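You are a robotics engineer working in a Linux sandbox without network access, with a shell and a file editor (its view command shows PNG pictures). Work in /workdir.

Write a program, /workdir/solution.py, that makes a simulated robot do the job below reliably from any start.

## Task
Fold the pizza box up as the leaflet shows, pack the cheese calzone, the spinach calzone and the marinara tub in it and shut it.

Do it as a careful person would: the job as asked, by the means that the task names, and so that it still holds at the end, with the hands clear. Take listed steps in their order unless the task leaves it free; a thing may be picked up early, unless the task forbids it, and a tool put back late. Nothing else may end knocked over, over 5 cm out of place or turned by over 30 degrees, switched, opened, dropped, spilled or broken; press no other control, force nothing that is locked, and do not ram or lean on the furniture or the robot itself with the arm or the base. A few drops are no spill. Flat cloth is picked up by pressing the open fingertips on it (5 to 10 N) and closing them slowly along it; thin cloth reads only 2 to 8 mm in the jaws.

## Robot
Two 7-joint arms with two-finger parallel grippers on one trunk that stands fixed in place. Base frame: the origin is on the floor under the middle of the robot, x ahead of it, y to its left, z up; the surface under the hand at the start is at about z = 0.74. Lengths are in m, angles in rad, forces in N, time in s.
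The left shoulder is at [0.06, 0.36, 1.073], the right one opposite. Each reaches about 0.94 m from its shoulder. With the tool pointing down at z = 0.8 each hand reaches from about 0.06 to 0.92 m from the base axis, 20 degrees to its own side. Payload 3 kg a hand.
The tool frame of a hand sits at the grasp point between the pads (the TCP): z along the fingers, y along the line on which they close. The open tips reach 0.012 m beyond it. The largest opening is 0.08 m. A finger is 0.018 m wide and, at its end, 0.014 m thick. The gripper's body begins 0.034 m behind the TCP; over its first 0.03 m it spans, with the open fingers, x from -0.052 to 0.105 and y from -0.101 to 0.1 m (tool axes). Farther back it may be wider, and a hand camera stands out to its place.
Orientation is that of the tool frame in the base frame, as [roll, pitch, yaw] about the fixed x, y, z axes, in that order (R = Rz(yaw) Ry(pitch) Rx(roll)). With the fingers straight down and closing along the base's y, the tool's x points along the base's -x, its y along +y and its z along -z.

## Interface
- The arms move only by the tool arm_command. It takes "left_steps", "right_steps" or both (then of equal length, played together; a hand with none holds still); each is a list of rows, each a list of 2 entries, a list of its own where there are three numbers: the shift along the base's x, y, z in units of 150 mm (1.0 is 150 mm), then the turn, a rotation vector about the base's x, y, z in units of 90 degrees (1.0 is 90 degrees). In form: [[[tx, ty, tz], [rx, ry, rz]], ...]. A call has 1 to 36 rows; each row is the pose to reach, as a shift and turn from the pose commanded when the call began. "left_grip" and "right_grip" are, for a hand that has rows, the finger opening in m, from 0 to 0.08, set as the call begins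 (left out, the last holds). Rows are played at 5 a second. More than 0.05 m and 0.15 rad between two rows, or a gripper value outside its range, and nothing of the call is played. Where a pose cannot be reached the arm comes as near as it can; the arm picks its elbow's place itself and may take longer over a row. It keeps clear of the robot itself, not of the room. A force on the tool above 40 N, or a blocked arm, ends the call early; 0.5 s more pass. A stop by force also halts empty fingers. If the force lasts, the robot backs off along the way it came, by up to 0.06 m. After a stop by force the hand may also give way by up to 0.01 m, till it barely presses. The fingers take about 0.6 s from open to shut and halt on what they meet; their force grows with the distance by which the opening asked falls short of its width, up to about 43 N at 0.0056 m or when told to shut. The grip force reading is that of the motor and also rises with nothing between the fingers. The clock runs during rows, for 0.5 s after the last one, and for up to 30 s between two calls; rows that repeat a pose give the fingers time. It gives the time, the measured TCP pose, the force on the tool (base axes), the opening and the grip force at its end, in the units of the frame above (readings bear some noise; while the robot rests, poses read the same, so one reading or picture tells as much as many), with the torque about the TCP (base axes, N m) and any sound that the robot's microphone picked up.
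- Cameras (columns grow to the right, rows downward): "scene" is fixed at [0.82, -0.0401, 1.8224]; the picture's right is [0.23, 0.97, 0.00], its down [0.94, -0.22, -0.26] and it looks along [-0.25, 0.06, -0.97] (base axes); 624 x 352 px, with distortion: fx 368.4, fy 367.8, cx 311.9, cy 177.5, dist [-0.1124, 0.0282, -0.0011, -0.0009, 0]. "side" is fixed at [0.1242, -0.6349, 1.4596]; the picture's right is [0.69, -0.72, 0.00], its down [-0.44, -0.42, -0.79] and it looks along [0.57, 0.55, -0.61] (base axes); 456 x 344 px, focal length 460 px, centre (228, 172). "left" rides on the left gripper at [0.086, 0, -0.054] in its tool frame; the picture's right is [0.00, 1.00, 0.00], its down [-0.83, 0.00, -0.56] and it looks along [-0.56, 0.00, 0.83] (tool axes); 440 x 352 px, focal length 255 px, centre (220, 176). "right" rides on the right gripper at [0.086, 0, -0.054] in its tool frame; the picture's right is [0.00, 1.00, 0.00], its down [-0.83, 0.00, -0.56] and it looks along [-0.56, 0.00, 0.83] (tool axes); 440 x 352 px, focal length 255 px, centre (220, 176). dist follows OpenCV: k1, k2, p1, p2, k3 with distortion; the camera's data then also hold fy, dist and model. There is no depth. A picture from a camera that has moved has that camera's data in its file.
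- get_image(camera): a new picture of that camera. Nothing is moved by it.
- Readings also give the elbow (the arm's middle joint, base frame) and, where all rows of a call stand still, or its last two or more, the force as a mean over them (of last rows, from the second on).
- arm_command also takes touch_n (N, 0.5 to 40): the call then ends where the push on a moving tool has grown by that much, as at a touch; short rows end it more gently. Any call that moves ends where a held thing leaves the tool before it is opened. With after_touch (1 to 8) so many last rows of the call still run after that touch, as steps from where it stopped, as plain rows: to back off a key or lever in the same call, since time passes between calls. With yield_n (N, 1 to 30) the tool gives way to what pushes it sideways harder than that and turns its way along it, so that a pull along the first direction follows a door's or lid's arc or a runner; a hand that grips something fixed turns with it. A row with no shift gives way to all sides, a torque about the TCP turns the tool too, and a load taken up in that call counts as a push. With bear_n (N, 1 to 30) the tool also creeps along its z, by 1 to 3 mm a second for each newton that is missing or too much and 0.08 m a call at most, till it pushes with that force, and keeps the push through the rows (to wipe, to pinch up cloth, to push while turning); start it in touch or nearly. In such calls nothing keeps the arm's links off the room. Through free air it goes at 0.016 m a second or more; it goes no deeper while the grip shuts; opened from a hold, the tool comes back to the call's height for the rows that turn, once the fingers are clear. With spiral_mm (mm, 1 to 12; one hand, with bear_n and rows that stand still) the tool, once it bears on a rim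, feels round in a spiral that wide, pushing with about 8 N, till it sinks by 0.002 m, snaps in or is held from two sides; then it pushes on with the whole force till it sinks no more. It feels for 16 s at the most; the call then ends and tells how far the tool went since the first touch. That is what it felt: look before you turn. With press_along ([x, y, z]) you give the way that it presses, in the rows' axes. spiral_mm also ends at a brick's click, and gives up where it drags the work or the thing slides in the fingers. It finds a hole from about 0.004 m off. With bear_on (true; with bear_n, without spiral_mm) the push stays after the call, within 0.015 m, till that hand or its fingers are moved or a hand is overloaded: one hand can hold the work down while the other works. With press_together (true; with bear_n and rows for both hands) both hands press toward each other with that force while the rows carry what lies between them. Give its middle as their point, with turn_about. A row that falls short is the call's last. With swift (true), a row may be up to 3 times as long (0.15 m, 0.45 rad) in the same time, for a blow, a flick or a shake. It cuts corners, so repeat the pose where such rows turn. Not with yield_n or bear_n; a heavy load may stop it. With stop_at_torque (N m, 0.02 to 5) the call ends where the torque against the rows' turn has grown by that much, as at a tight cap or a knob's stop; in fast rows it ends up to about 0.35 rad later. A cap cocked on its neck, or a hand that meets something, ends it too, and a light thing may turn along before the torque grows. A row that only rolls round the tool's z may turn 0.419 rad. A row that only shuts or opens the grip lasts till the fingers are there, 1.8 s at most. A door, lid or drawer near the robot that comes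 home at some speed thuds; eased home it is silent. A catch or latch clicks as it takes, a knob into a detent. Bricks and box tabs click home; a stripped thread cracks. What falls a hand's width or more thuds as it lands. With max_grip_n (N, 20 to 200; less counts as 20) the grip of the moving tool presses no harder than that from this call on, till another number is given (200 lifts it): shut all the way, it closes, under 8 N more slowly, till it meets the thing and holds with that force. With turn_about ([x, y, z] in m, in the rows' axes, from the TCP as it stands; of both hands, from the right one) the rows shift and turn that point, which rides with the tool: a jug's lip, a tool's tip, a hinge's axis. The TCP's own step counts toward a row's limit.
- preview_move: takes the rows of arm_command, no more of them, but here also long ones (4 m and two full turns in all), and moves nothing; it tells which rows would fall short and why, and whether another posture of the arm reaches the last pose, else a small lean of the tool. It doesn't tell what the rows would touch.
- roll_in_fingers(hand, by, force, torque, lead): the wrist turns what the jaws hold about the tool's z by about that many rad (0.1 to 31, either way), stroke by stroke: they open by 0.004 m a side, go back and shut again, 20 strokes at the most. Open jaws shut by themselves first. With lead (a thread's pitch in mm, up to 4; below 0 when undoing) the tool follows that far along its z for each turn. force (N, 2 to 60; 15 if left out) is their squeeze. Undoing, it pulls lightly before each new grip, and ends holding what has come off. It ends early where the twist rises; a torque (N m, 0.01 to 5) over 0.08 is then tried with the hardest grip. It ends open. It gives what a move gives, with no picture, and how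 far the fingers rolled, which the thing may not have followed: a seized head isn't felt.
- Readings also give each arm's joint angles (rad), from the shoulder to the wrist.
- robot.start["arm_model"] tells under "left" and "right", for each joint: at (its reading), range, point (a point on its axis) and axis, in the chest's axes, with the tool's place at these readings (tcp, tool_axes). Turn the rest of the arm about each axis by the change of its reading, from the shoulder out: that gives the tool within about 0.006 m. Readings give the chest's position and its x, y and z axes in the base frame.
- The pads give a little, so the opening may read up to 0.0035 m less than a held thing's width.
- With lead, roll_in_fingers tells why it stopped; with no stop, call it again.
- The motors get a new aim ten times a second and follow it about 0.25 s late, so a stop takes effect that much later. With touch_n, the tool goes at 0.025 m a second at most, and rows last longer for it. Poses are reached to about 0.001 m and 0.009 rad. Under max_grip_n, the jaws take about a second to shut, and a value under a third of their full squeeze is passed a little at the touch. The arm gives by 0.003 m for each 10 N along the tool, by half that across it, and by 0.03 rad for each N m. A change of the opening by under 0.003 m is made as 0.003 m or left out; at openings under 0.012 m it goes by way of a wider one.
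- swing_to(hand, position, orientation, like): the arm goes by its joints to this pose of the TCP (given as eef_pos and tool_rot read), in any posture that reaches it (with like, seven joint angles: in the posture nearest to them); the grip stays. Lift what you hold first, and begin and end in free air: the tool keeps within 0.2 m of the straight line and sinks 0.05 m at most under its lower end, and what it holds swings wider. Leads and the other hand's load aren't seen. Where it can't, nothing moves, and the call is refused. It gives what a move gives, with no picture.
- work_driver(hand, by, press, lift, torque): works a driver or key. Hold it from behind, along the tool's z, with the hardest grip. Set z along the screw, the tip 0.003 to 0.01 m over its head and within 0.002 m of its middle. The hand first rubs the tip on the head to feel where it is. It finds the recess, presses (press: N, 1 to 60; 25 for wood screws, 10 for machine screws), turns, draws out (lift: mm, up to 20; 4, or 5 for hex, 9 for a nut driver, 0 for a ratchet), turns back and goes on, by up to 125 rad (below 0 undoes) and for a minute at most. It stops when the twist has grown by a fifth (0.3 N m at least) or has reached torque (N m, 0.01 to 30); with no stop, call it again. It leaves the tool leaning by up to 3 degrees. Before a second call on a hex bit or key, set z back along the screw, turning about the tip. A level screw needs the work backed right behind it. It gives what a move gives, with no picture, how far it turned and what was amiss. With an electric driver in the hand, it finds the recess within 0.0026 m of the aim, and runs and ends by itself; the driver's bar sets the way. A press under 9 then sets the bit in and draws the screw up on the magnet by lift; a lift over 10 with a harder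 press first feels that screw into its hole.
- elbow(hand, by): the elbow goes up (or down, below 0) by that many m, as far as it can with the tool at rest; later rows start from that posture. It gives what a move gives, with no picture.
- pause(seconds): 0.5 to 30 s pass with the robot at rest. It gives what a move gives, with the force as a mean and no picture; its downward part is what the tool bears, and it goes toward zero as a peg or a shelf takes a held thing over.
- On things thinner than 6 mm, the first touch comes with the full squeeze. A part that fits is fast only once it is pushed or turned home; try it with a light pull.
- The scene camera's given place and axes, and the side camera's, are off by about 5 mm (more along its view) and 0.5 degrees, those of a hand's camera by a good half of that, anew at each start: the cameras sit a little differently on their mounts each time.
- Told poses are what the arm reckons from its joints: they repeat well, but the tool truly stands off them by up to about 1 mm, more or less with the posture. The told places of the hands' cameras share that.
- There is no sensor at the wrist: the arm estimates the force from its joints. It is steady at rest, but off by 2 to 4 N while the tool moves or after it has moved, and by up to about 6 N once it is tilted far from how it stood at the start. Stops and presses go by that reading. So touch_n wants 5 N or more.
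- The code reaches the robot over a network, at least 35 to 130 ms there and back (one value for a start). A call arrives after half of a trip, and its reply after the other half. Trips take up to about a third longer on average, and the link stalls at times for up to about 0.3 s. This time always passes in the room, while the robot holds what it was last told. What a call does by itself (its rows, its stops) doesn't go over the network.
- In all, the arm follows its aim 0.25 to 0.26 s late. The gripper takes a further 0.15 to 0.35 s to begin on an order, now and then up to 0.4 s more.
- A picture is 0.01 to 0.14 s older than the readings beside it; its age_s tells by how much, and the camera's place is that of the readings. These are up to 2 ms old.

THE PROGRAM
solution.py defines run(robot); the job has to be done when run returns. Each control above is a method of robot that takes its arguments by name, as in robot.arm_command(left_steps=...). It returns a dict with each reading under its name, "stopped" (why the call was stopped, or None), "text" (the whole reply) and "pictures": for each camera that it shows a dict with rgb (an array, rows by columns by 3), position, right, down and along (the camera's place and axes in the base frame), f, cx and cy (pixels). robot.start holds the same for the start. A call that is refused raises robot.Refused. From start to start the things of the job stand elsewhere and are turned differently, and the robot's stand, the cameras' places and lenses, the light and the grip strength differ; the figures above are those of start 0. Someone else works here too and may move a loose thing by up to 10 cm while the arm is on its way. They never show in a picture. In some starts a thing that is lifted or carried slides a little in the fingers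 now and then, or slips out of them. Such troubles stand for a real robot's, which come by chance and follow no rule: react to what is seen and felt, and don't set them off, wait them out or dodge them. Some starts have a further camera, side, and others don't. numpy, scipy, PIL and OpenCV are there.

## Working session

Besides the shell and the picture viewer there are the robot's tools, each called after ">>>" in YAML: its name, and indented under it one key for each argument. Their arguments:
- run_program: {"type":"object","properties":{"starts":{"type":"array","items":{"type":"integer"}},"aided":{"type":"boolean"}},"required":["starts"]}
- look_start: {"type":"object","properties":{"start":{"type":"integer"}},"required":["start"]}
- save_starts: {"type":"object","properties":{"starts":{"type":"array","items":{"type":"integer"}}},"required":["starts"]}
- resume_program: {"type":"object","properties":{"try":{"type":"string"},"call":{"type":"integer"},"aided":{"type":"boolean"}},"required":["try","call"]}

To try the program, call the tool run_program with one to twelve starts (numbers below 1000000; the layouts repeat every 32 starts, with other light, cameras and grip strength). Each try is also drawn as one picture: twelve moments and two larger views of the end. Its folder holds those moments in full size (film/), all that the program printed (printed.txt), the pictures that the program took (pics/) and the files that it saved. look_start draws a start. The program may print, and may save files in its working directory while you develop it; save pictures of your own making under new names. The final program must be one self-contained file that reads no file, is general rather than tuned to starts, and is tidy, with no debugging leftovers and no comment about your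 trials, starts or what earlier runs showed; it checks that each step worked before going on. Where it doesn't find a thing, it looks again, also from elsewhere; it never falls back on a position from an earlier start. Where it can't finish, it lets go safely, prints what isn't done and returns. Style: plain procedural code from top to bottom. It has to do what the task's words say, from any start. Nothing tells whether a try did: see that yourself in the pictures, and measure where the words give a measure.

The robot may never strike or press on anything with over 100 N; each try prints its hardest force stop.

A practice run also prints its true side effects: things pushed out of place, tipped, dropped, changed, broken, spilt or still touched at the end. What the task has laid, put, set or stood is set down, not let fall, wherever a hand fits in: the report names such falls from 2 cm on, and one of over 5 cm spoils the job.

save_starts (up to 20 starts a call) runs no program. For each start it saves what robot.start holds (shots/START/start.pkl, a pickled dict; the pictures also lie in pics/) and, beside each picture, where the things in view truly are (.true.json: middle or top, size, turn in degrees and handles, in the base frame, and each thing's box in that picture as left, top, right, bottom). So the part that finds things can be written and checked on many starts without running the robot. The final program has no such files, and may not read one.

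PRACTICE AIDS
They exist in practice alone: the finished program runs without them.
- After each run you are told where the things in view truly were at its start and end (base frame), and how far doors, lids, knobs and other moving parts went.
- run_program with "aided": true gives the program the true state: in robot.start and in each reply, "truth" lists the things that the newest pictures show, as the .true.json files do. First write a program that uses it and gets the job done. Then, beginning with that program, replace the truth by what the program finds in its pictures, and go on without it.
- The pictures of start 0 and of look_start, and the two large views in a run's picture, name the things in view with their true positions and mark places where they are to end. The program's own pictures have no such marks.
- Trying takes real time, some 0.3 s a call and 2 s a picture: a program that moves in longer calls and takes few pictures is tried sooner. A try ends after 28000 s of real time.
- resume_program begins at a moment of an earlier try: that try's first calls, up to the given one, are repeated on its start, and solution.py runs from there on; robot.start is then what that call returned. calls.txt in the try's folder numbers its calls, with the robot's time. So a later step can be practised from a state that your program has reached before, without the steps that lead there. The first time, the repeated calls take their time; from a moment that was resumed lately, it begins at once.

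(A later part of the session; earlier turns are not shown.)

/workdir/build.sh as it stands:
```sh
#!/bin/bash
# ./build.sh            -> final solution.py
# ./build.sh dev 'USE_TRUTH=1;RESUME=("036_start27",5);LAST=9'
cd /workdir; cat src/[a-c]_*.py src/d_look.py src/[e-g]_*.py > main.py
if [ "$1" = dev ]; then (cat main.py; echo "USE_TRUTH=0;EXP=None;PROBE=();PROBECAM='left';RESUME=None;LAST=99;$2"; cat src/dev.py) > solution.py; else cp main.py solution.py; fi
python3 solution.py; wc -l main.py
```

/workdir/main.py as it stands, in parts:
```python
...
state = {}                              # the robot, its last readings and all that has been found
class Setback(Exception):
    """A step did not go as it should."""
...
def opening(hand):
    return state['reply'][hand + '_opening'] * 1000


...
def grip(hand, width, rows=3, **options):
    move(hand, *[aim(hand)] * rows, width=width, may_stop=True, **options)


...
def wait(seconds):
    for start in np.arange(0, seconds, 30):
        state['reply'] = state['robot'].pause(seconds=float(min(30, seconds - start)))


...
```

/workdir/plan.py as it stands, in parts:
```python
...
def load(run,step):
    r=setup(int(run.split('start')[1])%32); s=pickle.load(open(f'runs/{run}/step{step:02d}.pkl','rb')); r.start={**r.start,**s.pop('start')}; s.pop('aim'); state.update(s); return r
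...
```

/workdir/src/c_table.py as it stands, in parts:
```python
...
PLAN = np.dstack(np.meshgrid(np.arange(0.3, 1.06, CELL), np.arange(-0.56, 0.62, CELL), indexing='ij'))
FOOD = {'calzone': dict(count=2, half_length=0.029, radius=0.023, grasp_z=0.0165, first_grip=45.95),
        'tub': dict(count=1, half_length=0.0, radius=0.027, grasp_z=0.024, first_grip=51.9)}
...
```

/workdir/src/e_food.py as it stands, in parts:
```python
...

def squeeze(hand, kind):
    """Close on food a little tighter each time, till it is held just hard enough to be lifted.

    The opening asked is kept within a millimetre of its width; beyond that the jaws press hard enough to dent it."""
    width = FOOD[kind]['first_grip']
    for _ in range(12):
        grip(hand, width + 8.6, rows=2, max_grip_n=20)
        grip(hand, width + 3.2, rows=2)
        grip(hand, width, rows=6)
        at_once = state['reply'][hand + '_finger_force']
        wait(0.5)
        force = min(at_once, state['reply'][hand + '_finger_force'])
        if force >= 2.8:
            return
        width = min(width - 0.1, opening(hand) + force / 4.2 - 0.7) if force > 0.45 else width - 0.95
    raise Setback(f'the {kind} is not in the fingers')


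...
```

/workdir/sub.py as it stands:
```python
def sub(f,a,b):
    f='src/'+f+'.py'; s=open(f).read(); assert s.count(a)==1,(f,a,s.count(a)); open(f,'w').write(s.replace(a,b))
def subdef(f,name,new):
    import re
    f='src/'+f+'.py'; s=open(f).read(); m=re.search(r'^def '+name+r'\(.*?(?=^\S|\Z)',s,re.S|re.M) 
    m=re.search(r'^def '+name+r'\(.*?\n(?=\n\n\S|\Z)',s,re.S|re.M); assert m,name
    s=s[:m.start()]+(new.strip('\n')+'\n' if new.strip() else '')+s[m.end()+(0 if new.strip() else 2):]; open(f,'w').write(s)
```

```bash
cd /workdir
cat > p.py <<'E'
from sub import *
subdef('e_food','squeeze','''def squeeze(hand, kind):
    """Close on food a little tighter each time, till it is held just hard enough to be lifted.

    The opening asked is kept within a millimetre of its width; beyond that the jaws press hard enough to dent it."""
    width = FOOD[kind]['first_grip']
    for _ in range(16):
        grip(hand, width + 8.6, rows=2, max_grip_n=20)
        grip(hand, width + 3.2, rows=2)
        grip(hand, width, rows=6)
        force, felt_at = state['reply'][hand + '_finger_force'], opening(hand)
        wait(0.5)
        if min(force, state['reply'][hand + '_finger_force']) >= 2.8:
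            return
        width = np.clip(felt_at + force / 4.2 - 0.7, width - 0.7, width - 0.1)
    raise Setback(f'the {kind} is not in the fingers')
''')
sub('c_table',"first_grip=45.95)","first_grip=46.4)")
E
PYTHONPATH=. python3 p.py; ./build.sh; python3 - <<'E'
import pickle,glob,cv2,numpy as np
ims=[]
for f in ('runs/070_start30/looks/045.pkl','runs/070_start30/looks/049.pkl'):
    q=pickle.load(open(f,'rb')); ims.append(cv2.resize(q['rgb'][40:260,110:330],None,fx=3,fy=3,interpolation=cv2.INTER_CUBIC))
cv2.imwrite('m.png',np.hstack(ims)[...,::-1])
E
cat src/b_vision.py src/d_look.py; sed -n 30,200p src/c_table.py
```

```text
1646 main.py

# ---------------------------------------------------------------- pictures

def snap(hand):
    """A picture from a hand's camera, with a mask of the pixels that the fingers leave free."""
    wait(0.5)
    return prepared(hand, state['robot'].get_image(camera=hand)['pictures'][hand], measured(hand), opening(hand))


def prepared(hand, shot, tool, width):
    picture = dict(hand=hand, rgb=shot['rgb'].astype(np.float32), place=np.array(shot['position']),
                   axes=np.column_stack([shot['right'], shot['down'], shot['along']]),
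                   focal=shot['f'], centre=vec(shot['cx'], shot['cy']) - 0.5)
    pale = picture['rgb'].min(axis=2) - 0.6 * np.ptp(picture['rgb'], axis=2)
    picture['pale'] = cv2.GaussianBlur(pale.clip(0), (0, 0), 0.6)
    free = np.zeros(picture['pale'].shape, np.uint8)
    free[3:-3, 3:-3] = 1
    for side in (-1, 1):
        finger = [(x, side * (width / 2 + y), z) for x in (-12, 12)
                  for y, z in ((-4, 14), (18, 14), (-4, -34), (32, -34))]
        pixels = project(picture, tool[0] + np.array(finger) / 1000 @ tool[1].T, np.zeros(6))
        cv2.fillConvexPoly(free, cv2.convexHull(pixels.astype(np.int32)), 0)
    picture['free'] = free.astype(np.float32)
    return picture


def project(picture, points, mount=None):
    """Pixels of points; mount is the camera's offset from its told place (mm, then degrees)."""
    mount = state['mount'][picture['hand']] if mount is None else mount
    seen = (points - picture['place']) @ picture['axes'] - mount[:3] / 1000
    seen = seen @ Rotation.from_rotvec(np.radians(mount[3:])).as_matrix()
    return picture['centre'] + picture['focal'] * seen[..., :2] / np.maximum(seen[..., 2:], 0.02)


def sample(image, pixels):
    """The image's values at pixels given as rows by columns by 2; zero outside it."""
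    return cv2.remap(image, pixels.astype(np.float32), None, cv2.INTER_LINEAR)


def view_pose(target, distance, heading, slant):
    """Hand pose whose camera sees the target clear of the fingers, looking toward heading at a slant from above."""
    c, s = cos_sin(slant)
    axes = yawed(heading) @ turn((0, 1, 0), CAMERA_TILT - slant - 8) @ DOWN
    return target - distance * yawed(heading) @ vec(s, 0, -c) - axes @ CAMERA_AT, axes


def view(hand, target, distance, heading, slant):
    """A picture of the target from the wanted direction, or from the nearest one that the arm can reach."""
    poses = (view_pose(target, distance, heading + swerve, slant + steeper)
             for swerve in (0, 20, -20, 40, -40, 70, -70) for steeper in (0, -10, 10))
    pose = next((pose for pose in poses if can_follow(hand, [pose])), None)
    if pose is None:
        raise Setback('there is no place to look from')
    park(OTHER[hand])
    travel(hand, pose)
    if opening(hand) < 75:
        grip(hand, 80)
    return snap(hand)


# ---------------------------------------------------------------- seeing the box

def blank_panels():
    """The panels of the flat blank: name, parent, a point of the hinge, the way away from it, convex outlines."""
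    def band(half, y0, y1):
        return [(-half, y0), (half, y0), (half, y1), (-half, y1)]

    tabs = [[(s * 33, 207), (s * 67, 207), (s * 67, 210), (s * 33, 210)] for s in (-1, 1)]
    panels = [('floor', None, (0, 0), (0, 1), [band(91.5, -96.6, 96.6)]),
              ('front wall', 'floor', (0, 96.6), (0, 1), [band(91.5, 96.6, 149.6)]),
              ('wall top', 'front wall', (0, 149.6), (0, 1), [band(88, 149.6, 156.4)]),
              ('inner wall', 'wall top', (0, 156.4), (0, 1), [band(86.3, 156.4, 207)] + tabs),
              ('back wall', 'floor', (0, -96.6), (0, -1), [band(91.5, -96.6, -149.5)]),
              ('lid', 'back wall', (0, -149.5), (0, -1), [band(87, -149.5, -332.6)]),
              ('lid flap', 'lid', (0, -332.6), (0, -1), [[(-81, -332.6), (81, -332.6), (70, -377.3), (-70, -377.3)]])]
    wing = [(87, -156.5), (104, -163.5), (116, -176), (125, -191), (131, -208), (131, -308), (87, -325)]
    ear = [(94, 93.2), (142, 93.2), (142, 134), (132, 153), (94, 153)]
    for s, name in NAME_OF.items():
        wall = [(s * x, y) for x, y in ((91.5, -93.2), (143.5, -93.2), (143.5, 93.2), (91.5, 93.2))]
        panels.append((name + ' side', 'floor', (s * 91.5, 0), (s, 0), [wall]))
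        panels.append((name + ' lid wing', 'lid', (s * 87, 0), (s, 0), [[(s * x, y) for x, y in wing]]))
        for end in (-1, 1):
            panels.append((ear_name(s, end), name + ' side', (0, end * 93.2), (0, end),
                           [[(s * x, end * y) for x, y in ear]]))
    return panels


def both(part, angle):
    return {f'{name} {part}': angle for name in NAME_OF.values()}


def ear_name(side, end):
    return NAME_OF[side] + (' front ear' if end > 0 else ' back ear')


PANELS = blank_panels()


def box_slabs(guess):
    """The corners (base frame) of every piece of card; guess gives x, y (mm), yaw and the folds' angles."""
    frames = {None: (vec(guess['x'], guess['y'], TABLE_Z * 1000 + 1.5), yawed(guess['yaw']))}
    slabs = []
    for name, parent, hinge, (dx, dy), outlines in PANELS:
        place, axes = frames[parent]
        pivot, folded = vec(*hinge, 0), axes @ turn((dy, -dx, 0), guess.get(name, 0))
        frames[name] = place + (axes - folded) @ pivot, folded
        for outline in outlines:
            corners = np.array([(x, y, z) for z in (-1.5, 1.5) for x, y in outline])
            slabs.append((frames[name][0] + corners @ folded.T) / 1000)
    return slabs


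def silhouette(picture, slabs, spacing=0.005):
    """Points on the outline of the box's white faces, as weights of the slabs' corners, and the outward directions."""
    corners = np.vstack(slabs)
    pixels = project(picture, corners)
    weights, normals, hulls, first = [], [], [], 0
    for slab in slabs:
        half = len(slab) // 2
        face = first + np.arange(half) + half * (np.dot(slab[half] - slab[0], picture['place'] - slab[0]) > 0)
        ring = face[cv2.convexHull(pixels[face].astype(np.float32), returnPoints=False)[:, 0]]
        along = pixels[np.roll(ring, -1)] - pixels[ring]
        outward = np.column_stack([along[:, 1], -along[:, 0]]) / (np.linalg.norm(along, axis=1)[:, None] + 1e-9)
        hulls.append((outward, np.sum(outward * pixels[ring], axis=1)))
        for a, b, normal in zip(ring, np.roll(ring, -1), outward):
            count = int(np.linalg.norm(corners[a] - corners[b]) / spacing)
            for part in (np.arange(count) + 0.5) / max(count, 1):
                weights.append(np.zeros(len(corners)))
                weights[-1][[a, b]] = 1 - part, part
                normals.append(normal)
        first += len(slab)
    weights, normals = np.array(weights), np.array(normals)
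    points = project(picture, weights @ corners)
    open_air = np.ones(len(points), bool)
    for (outward, offsets), reach in itertools.product(hulls, (1, 4)):
        open_air &= ((points + reach * normals) @ outward.T - offsets).max(axis=1) > 0
    return weights[open_air], normals[open_air]


def outline_score(picture, guess, shifts, reach):
    """For each shift (m) of the guessed box: how well its outline parts pale card from a darker ground."""
    slabs = box_slabs(guess)
    weights, normals = silhouette(picture, slabs, 0.005 if len(shifts) == 1 else 0.012)
    pixels = project(picture, weights @ np.vstack(slabs) + shifts[:, None])
    pale = cv2.GaussianBlur(picture['pale'], (0, 0), reach / 2.5)
    inside, outside = sample(pale, pixels - reach * normals), sample(pale, pixels + reach * normals)
    seen = sample(picture['free'], pixels - reach * normals) * sample(picture['free'], pixels + reach * normals)
    return np.sum(seen * (np.clip((inside - outside) / (0.3 * inside + 1), 0, 1) - 0.35), axis=1)


def agreement(pictures, guess):
    """How much of the pale outline in these pictures the guessed box accounts for."""
    return sum(outline_score(picture, guess, np.zeros((1, 3)), 2)[0] for picture in pictures)


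def edge_offsets(picture, pixels, normals, reach):
    """How far outward of each pixel the card's edge lies, whether there is one, and whether the pixel is in view."""
    offsets = np.arange(-reach - 1, reach + 1.25, 0.25)
    lines = pixels[:, None] + offsets[:, None] * normals[:, None]
    profile = sample(picture['pale'], lines)
    drop = profile[:, :-8] - profile[:, 8:]
    offsets, rows = offsets[4:-4], np.arange(len(pixels))
    peak = np.argmax(drop * (1 - 0.4 * np.abs(offsets) / reach), axis=1)
    near = np.clip(drop - 0.6 * drop[rows, peak][:, None], 0, None) * (np.abs(offsets - offsets[peak][:, None]) < 1.6)
    seen = sample(picture['free'], lines).min(axis=1) > 0.99
    return near @ offsets / (near.sum(axis=1) + 1e-9), seen & (drop[rows, peak] > 6 + 0.08 * profile[rows, peak]), seen


def fit_outline(pictures, guess, spreads, reaches=(8, 5, 3, 2, 2)):
    """Adjust the values named in spreads, each about that uncertain, till the outline lies on the card's edges.

    Returns the new guess and the share of the visible outline that fits. Values named (hand, 0..5) are the
    offsets of that hand's camera."""
    names, spread = list(spreads), np.array(list(spreads.values()))
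    prior = np.array([guess[name] for name in names], float)
    values = prior.copy()

    def pixels_for(values, outlines):
        trial = {**guess, **dict(zip(names, values))}
        corners = np.vstack(box_slabs(trial))
        mounts = {hand: vec(*[trial.get((hand, k), state['mount'][hand][k]) for k in range(6)]) for hand in HANDS}
        return [project(picture, weights @ corners, mounts[picture['hand']])
                for picture, (weights, _) in zip(pictures, outlines)]

    for reach in reaches:
        slabs = box_slabs({**guess, **dict(zip(names, values))})
        outlines = [silhouette(picture, slabs) for picture in pictures]
        pixels, normals = pixels_for(values, outlines), [outward for _, outward in outlines]
        edges = [edge_offsets(*each, reach) for each in zip(pictures, pixels, normals)]
        miss, found, seen = (np.concatenate(part) for part in zip(*edges))
        slopes = np.column_stack([
            np.sum((np.vstack(pixels_for(values + nudge, outlines)) - np.vstack(pixels)) * np.vstack(normals), axis=1)
            for nudge in 0.1 * np.eye(len(names))]) / 0.1
        change = np.zeros(len(names))
        for _ in range(5):
            trust = found / (1 + ((miss - slopes @ change) / (0.25 * reach)) ** 2) ** 2
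            change = np.linalg.solve(slopes.T * trust @ slopes + np.diag(spread ** -2.0),
                                     slopes.T * trust @ miss + (prior - values) / spread ** 2)
        values = values + change
    fitting = found & (np.abs(miss - slopes @ change) < 1.2)
    return {**guess, **dict(zip(names, values))}, fitting.sum() / max(seen.sum(), 100)


def likely_places(pictures, guess, span, spin):
    """The best few guesses for the box within span (mm) and spin (degrees) of this one."""
    steps = np.linspace(-span, span, 2 * int(np.ceil(span / 10)) + 1)
    shifts = np.array([(x, y, 0) for x in steps for y in steps])
    found = []
    for yaw in guess['yaw'] + np.arange(-spin, spin + 1, 3):
        score = sum(outline_score(picture, {**guess, 'yaw': yaw}, shifts / 1000, 6) for picture in pictures)
        x, y, _ = shifts[np.argmax(score)]
        found.append((score.max(), {**guess, 'x': guess['x'] + x, 'y': guess['y'] + y, 'yaw': wrap(yaw)}))
    return [place for _, place in sorted(found, key=lambda each: -each[0])[:1 if span < 50 else 4]]


def likely_folds(pictures, guess, wanted):
    """The guess with the wanted folds at the angles that suit the pictures best, from flat to fully made."""
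    for name, most in wanted.items():
        trials = [guess] + [{**guess, name: angle} for angle in range(0, min(most + 8, 92), 3)]
        scores = [agreement(pictures, trial) for trial in trials]
        scores[0] += 6
        guess = trials[np.argmax(scores)]
    return guess


def fit_box(pictures, measure, span, spin, shape=None):
    """The box's place and folds that suit the pictures best, and the share of its outline that fits.

    The search begins from the known folds, but for those that shape gives."""
    x, y, yaw = state['box']
    folds = {**state['folds'], **(shape or {})}
    guess = {'x': x * 1000, 'y': y * 1000, 'yaw': yaw, **folds}
    spreads = {'x': 20, 'y': 20, 'yaw': 5, **{name: 2 for name, angle in folds.items() if angle}}
    fits = [fit_outline(pictures, place, spreads) for place in likely_places(pictures, guess, span, spin)]
    guess, share = max(fits, key=lambda fit: fit[1])
    if not measure:
        return guess, share
    guess = likely_folds(pictures, {**guess, **folds}, measure)
    return fit_outline(pictures, guess, {**spreads, **dict.fromkeys(measure, 6)}, (4, 3, 2, 2))

# ---------------------------------------------------------------- looking around

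FOOD_VIEWS = [('left', (0.60, 0.22), 0.48, 0, 2), ('left', (0.76, 0.14), 0.45, 0, 18),
              ('right', (0.72, -0.15), 0.48, 0, 14), ('left', (0.62, 0.05), 0.42, -60, 12),
              ('left', (0.72, 0.32), 0.40, 0, 14), ('right', (0.60, -0.10), 0.42, 50, 12)]


def table_view(hand, spot, distance, heading, slant):
    return view(hand, vec(*spot, TABLE_Z), distance, heading, slant)


def accept_box(guess, measure=()):
    state['box'] = guess['x'] / 1000, guess['y'] / 1000, wrap(guess['yaw'])
    state['folds'].update({name: guess[name] for name in measure})


def locate_box(hand, folds=None, shapes=({},)):
    """Find the box again and read the angles of some folds; each is given with the angle that it should have.

    shapes lists the ways in which the box may stand, each as the angles that differ from the known ones."""
    measure = dict(folds or {})
    if state['folds']['back wall'] > 15:        # the raised back wall sags under the lid, so it is read every time
        measure.setdefault('back wall', round(state['folds']['back wall']))
    sideways = 70 * SIDE_OF[hand]
    if 'back wall' in measure:
        target = (0, -110, 60) if state['folds']['lid'] < 30 else (0, -20, 80)
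        distance, views = 0.42, ((sideways / 3, 8), (sideways * 1.2, 30))
    else:
        target, distance, views = (0, 0, 20), 0.34, ((0, 22), (sideways, 18))
    for farther in (0, 0.1):
        pictures = [view(hand, box_point(target), distance + farther, heading, slant) for heading, slant in views]
        fits = [(*fit_box(pictures, measure, 120 + 1000 * farther, 45, shape), shape) for shape in shapes]
        guess, share, shape = max(fits, key=lambda fit: agreement(pictures, fit[0]))
        if share > 0.55:
            accept_box(guess, [*measure, *shape])
            return pictures
    raise Setback('the box is not to be seen')


def look_at_lid():
    """Find the box again, whether its lid is shut, is held ajar by its wings or has sprung open."""
    locate_box('left', {'back wall': 90, 'lid': 90}, [
        {'back wall': back, 'lid': lid, 'lid flap': flap, **both('lid wing', wings), **both('back ear', 88)}
        for back, lid, flap, wings in ((90, 91, 88, 88), (90, 58, 60, 87), (50, 35, 65, 62), (25, 5, 60, 58))])


def calibrate_cameras():
    """Find how each hand's camera sits on its mount, from three views of the flat blank."""
    x, y, yaw = state['box']
    guess = {'x': x * 1000, 'y': y * 1000, 'yaw': yaw}
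    for hand in HANDS:
        side = SIDE_OF[hand]
        pictures = [view(hand, vec(min(x, 0.64), max(y, -0.2) - side * beside, TABLE_Z), distance, side * heading, slant)
                    for beside, distance, heading, slant in ((0.03, 0.42, 0, 8), (0.0, 0.30, 80, 20), (0.08, 0.30, -50, 12))]
        guess, share = fit_box(pictures, (), 120, 30)
        offsets = {(hand, k): state['mount'][hand][k] for k in range(6)}
        spreads = {'x': 20, 'y': 20, 'yaw': 5, **{(hand, k): 4 if k < 3 else 0.4 for k in range(6)}}
        guess, share = fit_outline(pictures, {**guess, **offsets}, spreads)
        if share < 0.7:
            raise Setback('the views of the blank do not agree')
        state['mount'][hand] = vec(*[guess[name] for name in offsets])
        accept_box(guess)


def gather_food(pictures):
    """List the food in these pictures, each thing from the picture taken most nearly above it."""
    food = []
    for item in sorted((item for picture in pictures for item in find_food(picture)), key=lambda item: item['range']):
        alike = sum(other['kind'] == item['kind'] for other in food)
        if alike < FOOD[item['kind']]['count'] and all(np.linalg.norm(item['at'] - other['at']) > 0.035 for other in food):
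            food.append(item)
    state['food'] = food
    return len(food) == sum(kind['count'] for kind in FOOD.values())


def find_all_food(pictures=()):
    """Look from one place after another till all the food has been seen."""
    pictures = list(pictures)
    for place in FOOD_VIEWS:
        if gather_food(pictures):
            return
        pictures.append(table_view(*place))
    if not gather_food(pictures):
        raise Setback('not all of the food is to be seen')


def survey():
    """Find the blank, the table's borders, the leaflet and the food."""
    pictures = [table_view(*place) for place in FOOD_VIEWS[:3]]
    state['box'] = 0.65, -0.15, 0
    guess, share = fit_box(pictures, (), 240, 180)
    if share < 0.4:
        guess, share = fit_box([table_view('right', (0.6, y), 0.5, 0, 4) for y in (-0.35, -0.1)], (), 300, 180)
    if share < 0.4:
        raise Setback('the blank is not to be seen')
    accept_box(guess)
    calibrate_cameras()
    edge, end = table_borders(pictures[0])
    if edge is None:
        edge, end = table_borders(table_view('left', (0.52, 0.25), 0.5, 0, 0))
    if edge is None:
        raise Setback("the table's edge is not to be seen")
    state['edge'], state['end'] = edge, end
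    state['leaflet'] = leaflet_heights(pictures[1:])
    find_all_food(pictures)

    """The x of the table's near edge and the y of its left end: the lines where the reddish floor gives way to grey."""
    colour, seen = laid_out(picture, 0)
    warmth = np.log(colour[..., 0] / colour[..., 2])
    seen &= grown(box_heights(state['box']), 0.006) == 0

    def border(warmth, seen, places):
        depth = 6
        warmth, seen = (cv2.blur(plan.astype(np.float32), (1, depth - 1)) for plan in (warmth, seen))
        fall = (warmth[:-depth] - warmth[depth:] - 0.1).clip(0) * (seen[:-depth] * seen[depth:] > 0.99)
        row = np.argmax(np.sum(fall.clip(0, 0.3), axis=1))
        if np.sum(fall[row] > 0.08) < 70:
            return None
        weights = fall[:, fall[row] > 0.08].sum(axis=1) * (np.abs(np.arange(len(fall)) - row) <= depth)
        return np.average((places[:-depth] + places[depth:]) / 2, weights=weights)

    edge = border(warmth, seen & (PLAN[..., 0] < state['box'][0]), PLAN[:, 0, 0])
    end = border(warmth.T[::-1], (seen & (PLAN[..., 1] > picture['place'][1])).T[::-1], PLAN[0, ::-1, 1])
    return edge, PLAN[..., 1][seen].max() if end is None else end


def find_calzones(picture, height):
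    """Golden-brown patches of the right size. The yaw runs along one, with its straight side to the left."""
    colour, seen = plan_view(picture, height)
    red, green, blue = np.moveaxis(colour, 2, 0)
    golden = seen & on_table(0.004) & (red - blue > 0.22 * (red + blue)) & (green - blue > 0.25 * (red - blue))
    golden = cv2.morphologyEx(golden.astype(np.uint8), cv2.MORPH_CLOSE, np.ones((3, 3), np.uint8))
    golden = cv2.morphologyEx(golden, cv2.MORPH_OPEN, np.ones((3, 3), np.uint8))
    count, labels = cv2.connectedComponents(golden)
    rim = cv2.dilate((~seen).astype(np.uint8), np.ones((5, 5), np.uint8)) > 0
    found = []
    for label in range(1, count):
        cells = PLAN[labels == label]
        if not 2000e-6 < len(cells) * CELL ** 2 < 6000e-6 or rim[labels == label].any():
            continue
        middle = cells.mean(axis=0)
        along = np.linalg.svd(cells - middle, full_matrices=False)[2][0]
        axes = np.array([along, (-along[1], along[0])])
        local = (cells - middle) @ axes.T
        low, high = np.percentile(local, (0.5, 99.5), axis=0)
        if 0.08 < high[0] - low[0] < 0.13:
            way = along * np.sign(np.mean(local[:, 0] ** 2 * local[:, 1]))
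            found.append(dict(kind='calzone', at=middle + (low + high) / 2 @ axes,
                              yaw=np.degrees(np.arctan2(way[1], way[0]))))
    return found


def find_tub(picture, height):
    """A white disc of the lid's size, ringed by a darker ground or by the tub's own red wall."""
    colour, seen = plan_view(picture, height)
    pale = cv2.GaussianBlur(colour.min(axis=2), (0, 0), 0.7)
    red = (colour[..., 0] > 1.5 * colour[..., 1:].max(axis=2)) & (colour[..., 1] < 1.35 * colour[..., 2])

    def ring(image, radius):
        shifts = [np.round(vec(*cos_sin(angle)) * radius / CELL).astype(int) for angle in range(0, 360, 15)]
        return np.array([np.roll(image, shift, axis=(0, 1)) for shift in shifts])

    inside, outside = ring(pale, 0.0235), ring(pale, 0.0305)
    score = np.clip((inside - outside) / (0.4 * inside), 0, 1).mean(axis=0)
    score += np.minimum(ring(red & seen, 0.0305).mean(axis=0), 0.3)
    score *= ring(seen, 0.0305).all(axis=0) & on_table(0.01) & (inside.min(axis=0) > 0.7 * inside.max(axis=0))
    best = np.unravel_index(np.argmax(score), score.shape)
    if score[best] < 0.76:
        return []
    near = (np.linalg.norm(PLAN - PLAN[best], axis=2) < 0.01) * np.clip(score - 0.8 * score[best], 0, None)
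    return [dict(kind='tub', at=np.tensordot(near, PLAN, 2) / near.sum(), yaw=0.0)]


def find_food(picture):
    found = find_calzones(picture, 0.012) + find_tub(picture, 0.029)
    for item in found:
        item['range'] = np.linalg.norm(item['at'] - picture['place'][:2])
    return found


def cells_of(points):
    """The plan's columns and rows at these points."""
    return np.round((points[..., 1::-1] - PLAN[0, 0, ::-1]) / CELL).astype(np.int32)


def value_at(plan, points):
    cells = cells_of(points)
    return plan[np.clip(cells[..., 1], 0, plan.shape[0] - 1), np.clip(cells[..., 0], 0, plan.shape[1] - 1)]


def grown(plan, margin):
    size = 2 * round(margin / CELL) + 1
    return cv2.dilate(plan.astype(np.float32), cv2.getStructuringElement(cv2.MORPH_ELLIPSE, (size, size)))


def box_heights(box):
    """A plan of how high the box would stand over the table at this place."""
    heights = np.zeros(PLAN.shape[:2], np.float32)
    slabs = box_slabs({'x': box[0] * 1000, 'y': box[1] * 1000, 'yaw': box[2], **state['folds']})
    for slab in sorted(slabs, key=lambda corners: corners[:, 2].max()):
        cv2.fillConvexPoly(heights, cv2.convexHull(cells_of(slab)), slab[:, 2].max() - TABLE_Z)
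    return heights


def leaflet_heights(pictures):
    """A plan of how high the leaflet stands: a broad white thing beyond the blank, leaning away from its foot."""
    blank = grown(box_heights(state['box']), 0.008) > 0
    white = np.zeros(PLAN.shape[:2], bool)
    for picture in pictures:
        colour, seen = plan_view(picture, 0)
        pale, table = colour.min(axis=2), seen & on_table(0.01)
        least = max(1.5 * np.percentile(pale[table & ~blank], 35), 0.75 * np.percentile(pale[table], 98))
        patch = (table & ~blank & (pale > least)).astype(np.uint8)
        patch = cv2.morphologyEx(patch, cv2.MORPH_CLOSE, np.ones((3, 3), np.uint8))
        white |= cv2.erode(patch, np.ones((4, 45), np.uint8), borderValue=0) > 0
    white = cv2.dilate(white.astype(np.uint8), np.ones((6, 45), np.uint8)) > 0
    return np.cumsum(np.maximum.accumulate(white, axis=0), axis=0) * CELL * np.tan(np.radians(60))
```

```bash
cd /workdir && ls && wc -l solution.py && cat build.sh
```

```text
__pycache__
build.sh
dry.py
dry1.py
dry2.py
dry3.py
dryall.py
exp.py
exp1.py
good_059.py
good_060.py
good_067.py
kin.py
last.sh
lay.py
lg.sh
lib0.py
m.png
main.py
mont.py
old
p.py
pics
plan.py
runs
sh.sh
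shots
solution.py
src
start0
sub.py
sum.sh
t1.py
t2.py
t3.py
t4.py
t5.py
t6.py
t7.py
t8.py
t9.py
te.py
tf.py
tl.py
tv.py
vis.py
1646 solution.py
#!/bin/bash
# ./build.sh            -> final solution.py
# ./build.sh dev 'USE_TRUTH=1;RESUME=("036_start27",5);LAST=9'
cd /workdir; cat src/[a-c]_*.py src/d_look.py src/[e-g]_*.py > main.py
if [ "$1" = dev ]; then (cat main.py; echo "USE_TRUTH=0;EXP=None;PROBE=();PROBECAM='left';RESUME=None;LAST=99;$2"; cat src/dev.py) > solution.py; else cp main.py solution.py; fi
python3 solution.py; wc -l main.py
```

```bash
cd /workdir && cat src/e_food.py
```

```text
# ---------------------------------------------------------------- handling the food

SLOTS = [('calzone', -36, -26, 90), ('calzone', 36, -26, -90), ('tub', 0, 50, None)]    # kind, X, Y, yaw in the box


def middle_line(item):
    return item['at'] + np.outer((-1, 0, 1), cos_sin(item['yaw'])) * FOOD[item['kind']]['half_length']


def others(item):
    return [other for other in state['food'] if other is not item]


def gap_between(item, other):
    apart = np.linalg.norm(middle_line(item)[:, None] - middle_line(other), axis=2).min()
    return apart - FOOD[item['kind']]['radius'] - FOOD[other['kind']]['radius']


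def heights_around(item):
    """A plan of how high everything but this piece of food stands."""
    heights = np.zeros(PLAN.shape[:2], np.float32)
    for other in others(item):
        ends = cells_of(middle_line(other)).tolist()
        cv2.line(heights, ends[0], ends[2], 0.032, round(2 * FOOD[other['kind']]['radius'] / CELL))
    return np.maximum.reduce([heights, box_heights(state['box']), state['leaflet']])


def hand_points(width):
    """Points (m, tool frame) on the parts of the open hand that could touch something."""
    fingers = [(x, side * (width / 2 + y), z) for side in (-1, 1) for x in (-9, 9)
               for y, z in ((0, 12), (14, 12), (18, -10), (26, -34))]
    body = [(x, y, z) for x in (-30, 0, 30) for y in range(-100, 101, 10) for z in (-34, -90)]
    fittings = [(x, y, -38) for x in (-52, 55, 80, 105) for y in (-20, 0, 20)]
    return np.array(fingers + body + fittings) / 1000


def within_reach(hand, pose):
    return np.linalg.norm(backed(pose, 207)[0] - shoulder(hand)) < 0.795


def grasps_of(item, upright):
    """The clear ways to take a piece of food, as (hand, pose, opening), the plainest first."""
    kind, heights = FOOD[item['kind']], heights_around(item)
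    tight, roomy = grown(heights, 0.004), grown(heights, 0.014)
    ground = vec(*item['at'], TABLE_Z + 0.0055 * (value_at(box_heights(state['box']), item['at']) > 0))
    twists = range(-90, 90, 15) if item['kind'] == 'tub' else [0] if upright else (0, -15, 15, -30, 30)
    tilts = [(0, 0)] if upright else itertools.product((0, 10, -10, 20, 30, 38), (0, -6, 6))
    found = []
    for (pitch, roll), twist, flip, width in itertools.product(tilts, twists, (0, 180), (78, kind['radius'] * 2000 + 12)):
        axes = yawed(item['yaw'] + twist + flip) @ DOWN @ turn((0, 1, 0), pitch) @ turn((1, 0, 0), roll)
        points = hand_points(width) @ axes.T
        place = ground + (0, 0, max(kind['grasp_z'], 0.003 - points[:, 2].min()))
        points += place
        if (points[:, 2] - TABLE_Z - value_at(tight, points)).min() < 0.002 or (twist and item['kind'] != 'tub' and width < 78):
            continue
        cramped = (points[:, 2] - TABLE_Z - value_at(roomy, points)).min() < 0.002
        cost = abs(pitch) / 15 + abs(roll) / 3 + 2 * cramped + (width < 78) + 0.1 * axes[0, 0]
        cost += abs(twist) / (8 if item['kind'] == 'calzone' else 900)
        found += [(cost + 3 * (hand == 'right'), hand, (place, axes), width) for hand in HANDS
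                  if within_reach(hand, (place, axes))]
    return [each[1:] for each in sorted(found, key=lambda each: each[0])]


def carry_path(grasp, goal, spin, height):
    """From a grasp up by height (mm), over to the goal while turning by spin, and down to it."""
    across = [(grasp[0] + part * (goal - grasp[0]), yawed(part * spin) @ grasp[1])
              for part in sweep(0, 1, min(0.34, 45 / (abs(spin) + 1)))]
    return [grasp] + [raised(pose, height) for pose in [grasp] + across] + [across[-1]]


def spare_room():
    """A plan of how far each cell is from the table's borders and from where the box and the hands will work."""
    x, y = PLAN[..., 0], PLAN[..., 1]
    taken = sum(box_heights(box) for box in box_path(state['box'] if is_tray() else edge_place()))
    free = on_table(0.012) & (y > 0.13) & ((y > 0.18) | (x > state['edge'] + 0.09)) & (grown(taken, 0.014) == 0)
    inside, outside = (cv2.distanceTransform(mask.astype(np.uint8), cv2.DIST_L2, 5) for mask in (free, ~free))
    return (inside - outside) * CELL


def astray(item, room):
    """By how much (m) a piece of food lies in the way, or too far off for the upright left hand."""
    in_the_way = FOOD[item['kind']]['radius'] - value_at(room, middle_line(item)).min()
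    return max(in_the_way, np.linalg.norm(item['at'] - shoulder('left')[:2]) - 0.77)


def plan_aside(item):
    """How to take a piece of food to a free spot near the left hand: (hand, opening, path, its new place), or None."""
    room, spots = spare_room(), []
    for x, y, spin in itertools.product(np.arange(0.5, 0.83, 0.015), np.arange(0.0, 0.4, 0.015), range(-90, 91, 30)):
        goal = dict(item, at=vec(x, y), yaw=item['yaw'] + spin)
        gap, off = min(gap_between(goal, other) for other in others(item)), astray(goal, room)
        way = np.linalg.norm(goal['at'] - item['at'])
        palm = y - 0.105 * abs(cos_sin(goal['yaw'])[0]) * (item['kind'] == 'calzone')     # it has to clear the tray
        if gap > 0.025 and off < max(0, astray(item, room) - 0.03) and (spin or way > 0.02):
            cost = 400 * max(off + 0.008, 0) + 100 * max(0.045 - gap, 0) + 60 * max(0.125 - palm, 0)
            spots.append((cost + way + abs(spin) / 200 - 4 * min(y, 0.28), spin, goal))
    spots.sort(key=lambda spot: spot[0])
    for hand, grasp, width in grasps_of(item, upright=False)[:60]:
        if not can_follow(hand, [raised(grasp, 75), grasp]):
            continue
        paths = ((carry_path(grasp, vec(*goal['at'], grasp[0][2]), spin, 66 if is_tray() else 38), goal)
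                 for _, spin, goal in spots)
        for path, goal in itertools.islice((each for each in paths if within_reach(hand, each[0][-1])), 15):
            if can_follow(hand, path):
                return hand, width, path, goal
    return None


def plan_packing(item, slot):
    """How to take a piece of food to its slot in the box, in the form that plan_aside gives."""
    kind, x, y, yaw = slot
    place = box_point((x, y, max(FOOD[kind]['grasp_z'] * 1000 + 3.5, 22)))
    for hand, grasp, width in grasps_of(item, upright=True):
        if yaw is None:
            spin = wrap(2 * (state['box'][2] - np.degrees(np.arctan2(grasp[1][1, 1], grasp[1][0, 1])))) / 2
            spins = spin, spin - np.copysign(180, spin)
        else:
            spin = wrap(state['box'][2] + yaw - item['yaw'])
            spins = spin, spin - np.copysign(360, spin)
        for spin in spins:
            path = carry_path(grasp, place, spin, 66)
            if abs(spin) < 200 and can_follow(hand, path):
                return hand, width, path, dict(item, at=place[:2], yaw=item['yaw'] + spin)
    return None


def holds_food(hand):
    return state['reply'][hand + '_finger_force'] > 1.0 and opening(hand) > 30


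def squeeze(hand, kind):
    """Close on food a little tighter each time, till it is held just hard enough to be lifted.

    The opening asked is kept within a millimetre of its width; beyond that the jaws press hard enough to dent it."""
    width = FOOD[kind]['first_grip']
    for _ in range(16):
        grip(hand, width + 8.6, rows=2, max_grip_n=20)
        grip(hand, width + 3.2, rows=2)
        grip(hand, width, rows=6)
        force, felt_at = state['reply'][hand + '_finger_force'], opening(hand)
        wait(0.5)
        if min(force, state['reply'][hand + '_finger_force']) >= 2.8:
            return
        width = np.clip(felt_at + force / 4.2 - 0.7, width - 0.7, width - 0.1)
    raise Setback(f'the {kind} is not in the fingers')


def hover_over(item, plan):
    """Go above a piece of food and look, till it is seen to lie where the plan takes it. Returns that plan."""
    for looks in range(5):
        planned = plan(item)
        if planned is None:
            raise Setback(f"the {item['kind']} cannot be reached")
        hand, width, path, _ = planned
        hover = raised(path[0], 75)
        if looks and np.linalg.norm(hover[0] - aim(hand)[0]) < 0.015 and np.linalg.norm(
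                rotation_between(hover[1], aim(hand)[1])) < 0.3:
            return planned
        park(OTHER[hand])
        travel(hand, (vec(min(hover[0][0], 0.72), hover[0][1], TABLE_Z + 0.22), hover[1]), then=path[0])
        move(hand, raised(hover, 50), hover, width=78)
        seen = [each for each in find_food(snap(hand)) if each['kind'] == item['kind']
                and np.linalg.norm(each['at'] - item['at']) < 0.04]
        if not seen:
            raise Setback(f"the {item['kind']} is no longer where it was")
        if looks and np.linalg.norm(seen[0]['at'] - item['at']) < 0.005:
            return planned
        item.update(seen[0])
    raise Setback(f"the {item['kind']} does not stay in its place")


def bring(hand, kind, pose, **options):
    """Take held food to a pose, going on if it has only shifted in the fingers. Returns whether it touched something."""
    for _ in range(4):
        stopped = move(hand, pose, may_stop=True, **options)
        if not holds_food(hand):
            raise Setback(f'the {kind} has slipped out')
        if not stopped or 'left the tool' not in state['reply']['stopped']:
            return stopped
    raise Setback(f'the {kind} keeps shifting in the fingers')


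def carry(item, plan):
    """Pick up a piece of food, take it where the plan says and set it down."""
    kind = item['kind']
    hand, width, path, goal = hover_over(item, plan)
    move(hand, raised(path[0], 75), raised(path[0], 30), width=width)
    if move(hand, path[0], touch_n=7) and aim(hand)[0][2] > path[0][0][2] + 0.003:
        raise Setback(f'the fingers met something at the {kind}')
    move(hand, path[0])
    squeeze(hand, kind)
    state['load'] = hand
    for pose in [raised(path[0], 8)] + path[1:-1]:
        if bring(hand, kind, pose, step=0.03) or np.linalg.norm(aim(hand)[0] - pose[0]) > 0.004:
            raise Setback(f'the {kind} was held up on its way')
    if bring(hand, kind, path[-1], touch_n=7) and aim(hand)[0][2] > path[-1][0][2] + 0.012:
        for pose in path[-2:0:-1]:
            bring(hand, kind, pose, step=0.03)
        raise Setback(f'the {kind} met something on its way down')
    grip(hand, opening(hand) + 6, max_grip_n=200)
    state['load'] = None
    item.update(goal)
    move(hand, raised(path[-1], 90))


def clear_work_place():
    """Move aside all food that lies in the way or too far off, and see that it has got there."""
    for _ in range(8):
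        room = spare_room()
        waiting = [item for item in state['food'] if astray(item, room) > 0.004]
        if not waiting:
            return
        waiting.sort(key=lambda item: -item['at'][1])
        carry(next((item for item in waiting if plan_aside(item)), waiting[0]), plan_aside)
        if len(waiting) == 1:
            find_all_food()
    raise Setback('food still lies in the way')


def place_in_box(item):
    """Where a piece of food lies in the box's frame (mm), and its yaw there."""
    x, y, yaw = state['box']
    return (vec(*item['at'], 0) - (x, y, 0)) @ yawed(yaw) * 1000, wrap(item['yaw'] - yaw)


def fills(item, slot):
    kind, x, y, yaw = slot
    at, turned = place_in_box(item)
    return item['kind'] == kind and np.abs(at[:2] - (x, y)).max() < 14 and (
        yaw is None or abs(wrap(2 * (turned - yaw))) < 40)


def pack(slot):
    """Lay a piece of food in its slot and see that it lies there."""
    for _ in range(4):
        if any(fills(item, slot) for item in state['food']):
            return
        loose = [item for item in state['food']
                 if item['kind'] == slot[0] and not any(fills(item, other) for other in SLOTS)]
        item = min(loose, key=lambda item: np.linalg.norm(place_in_box(item)[0]))
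        if plan_packing(item, slot) is None:
            carry(item, plan_aside)
        else:
            carry(item, lambda item: plan_packing(item, slot))
        find_all_food(locate_box('left'))
    raise Setback(f'the {slot[0]} is not in its place in the box')
```

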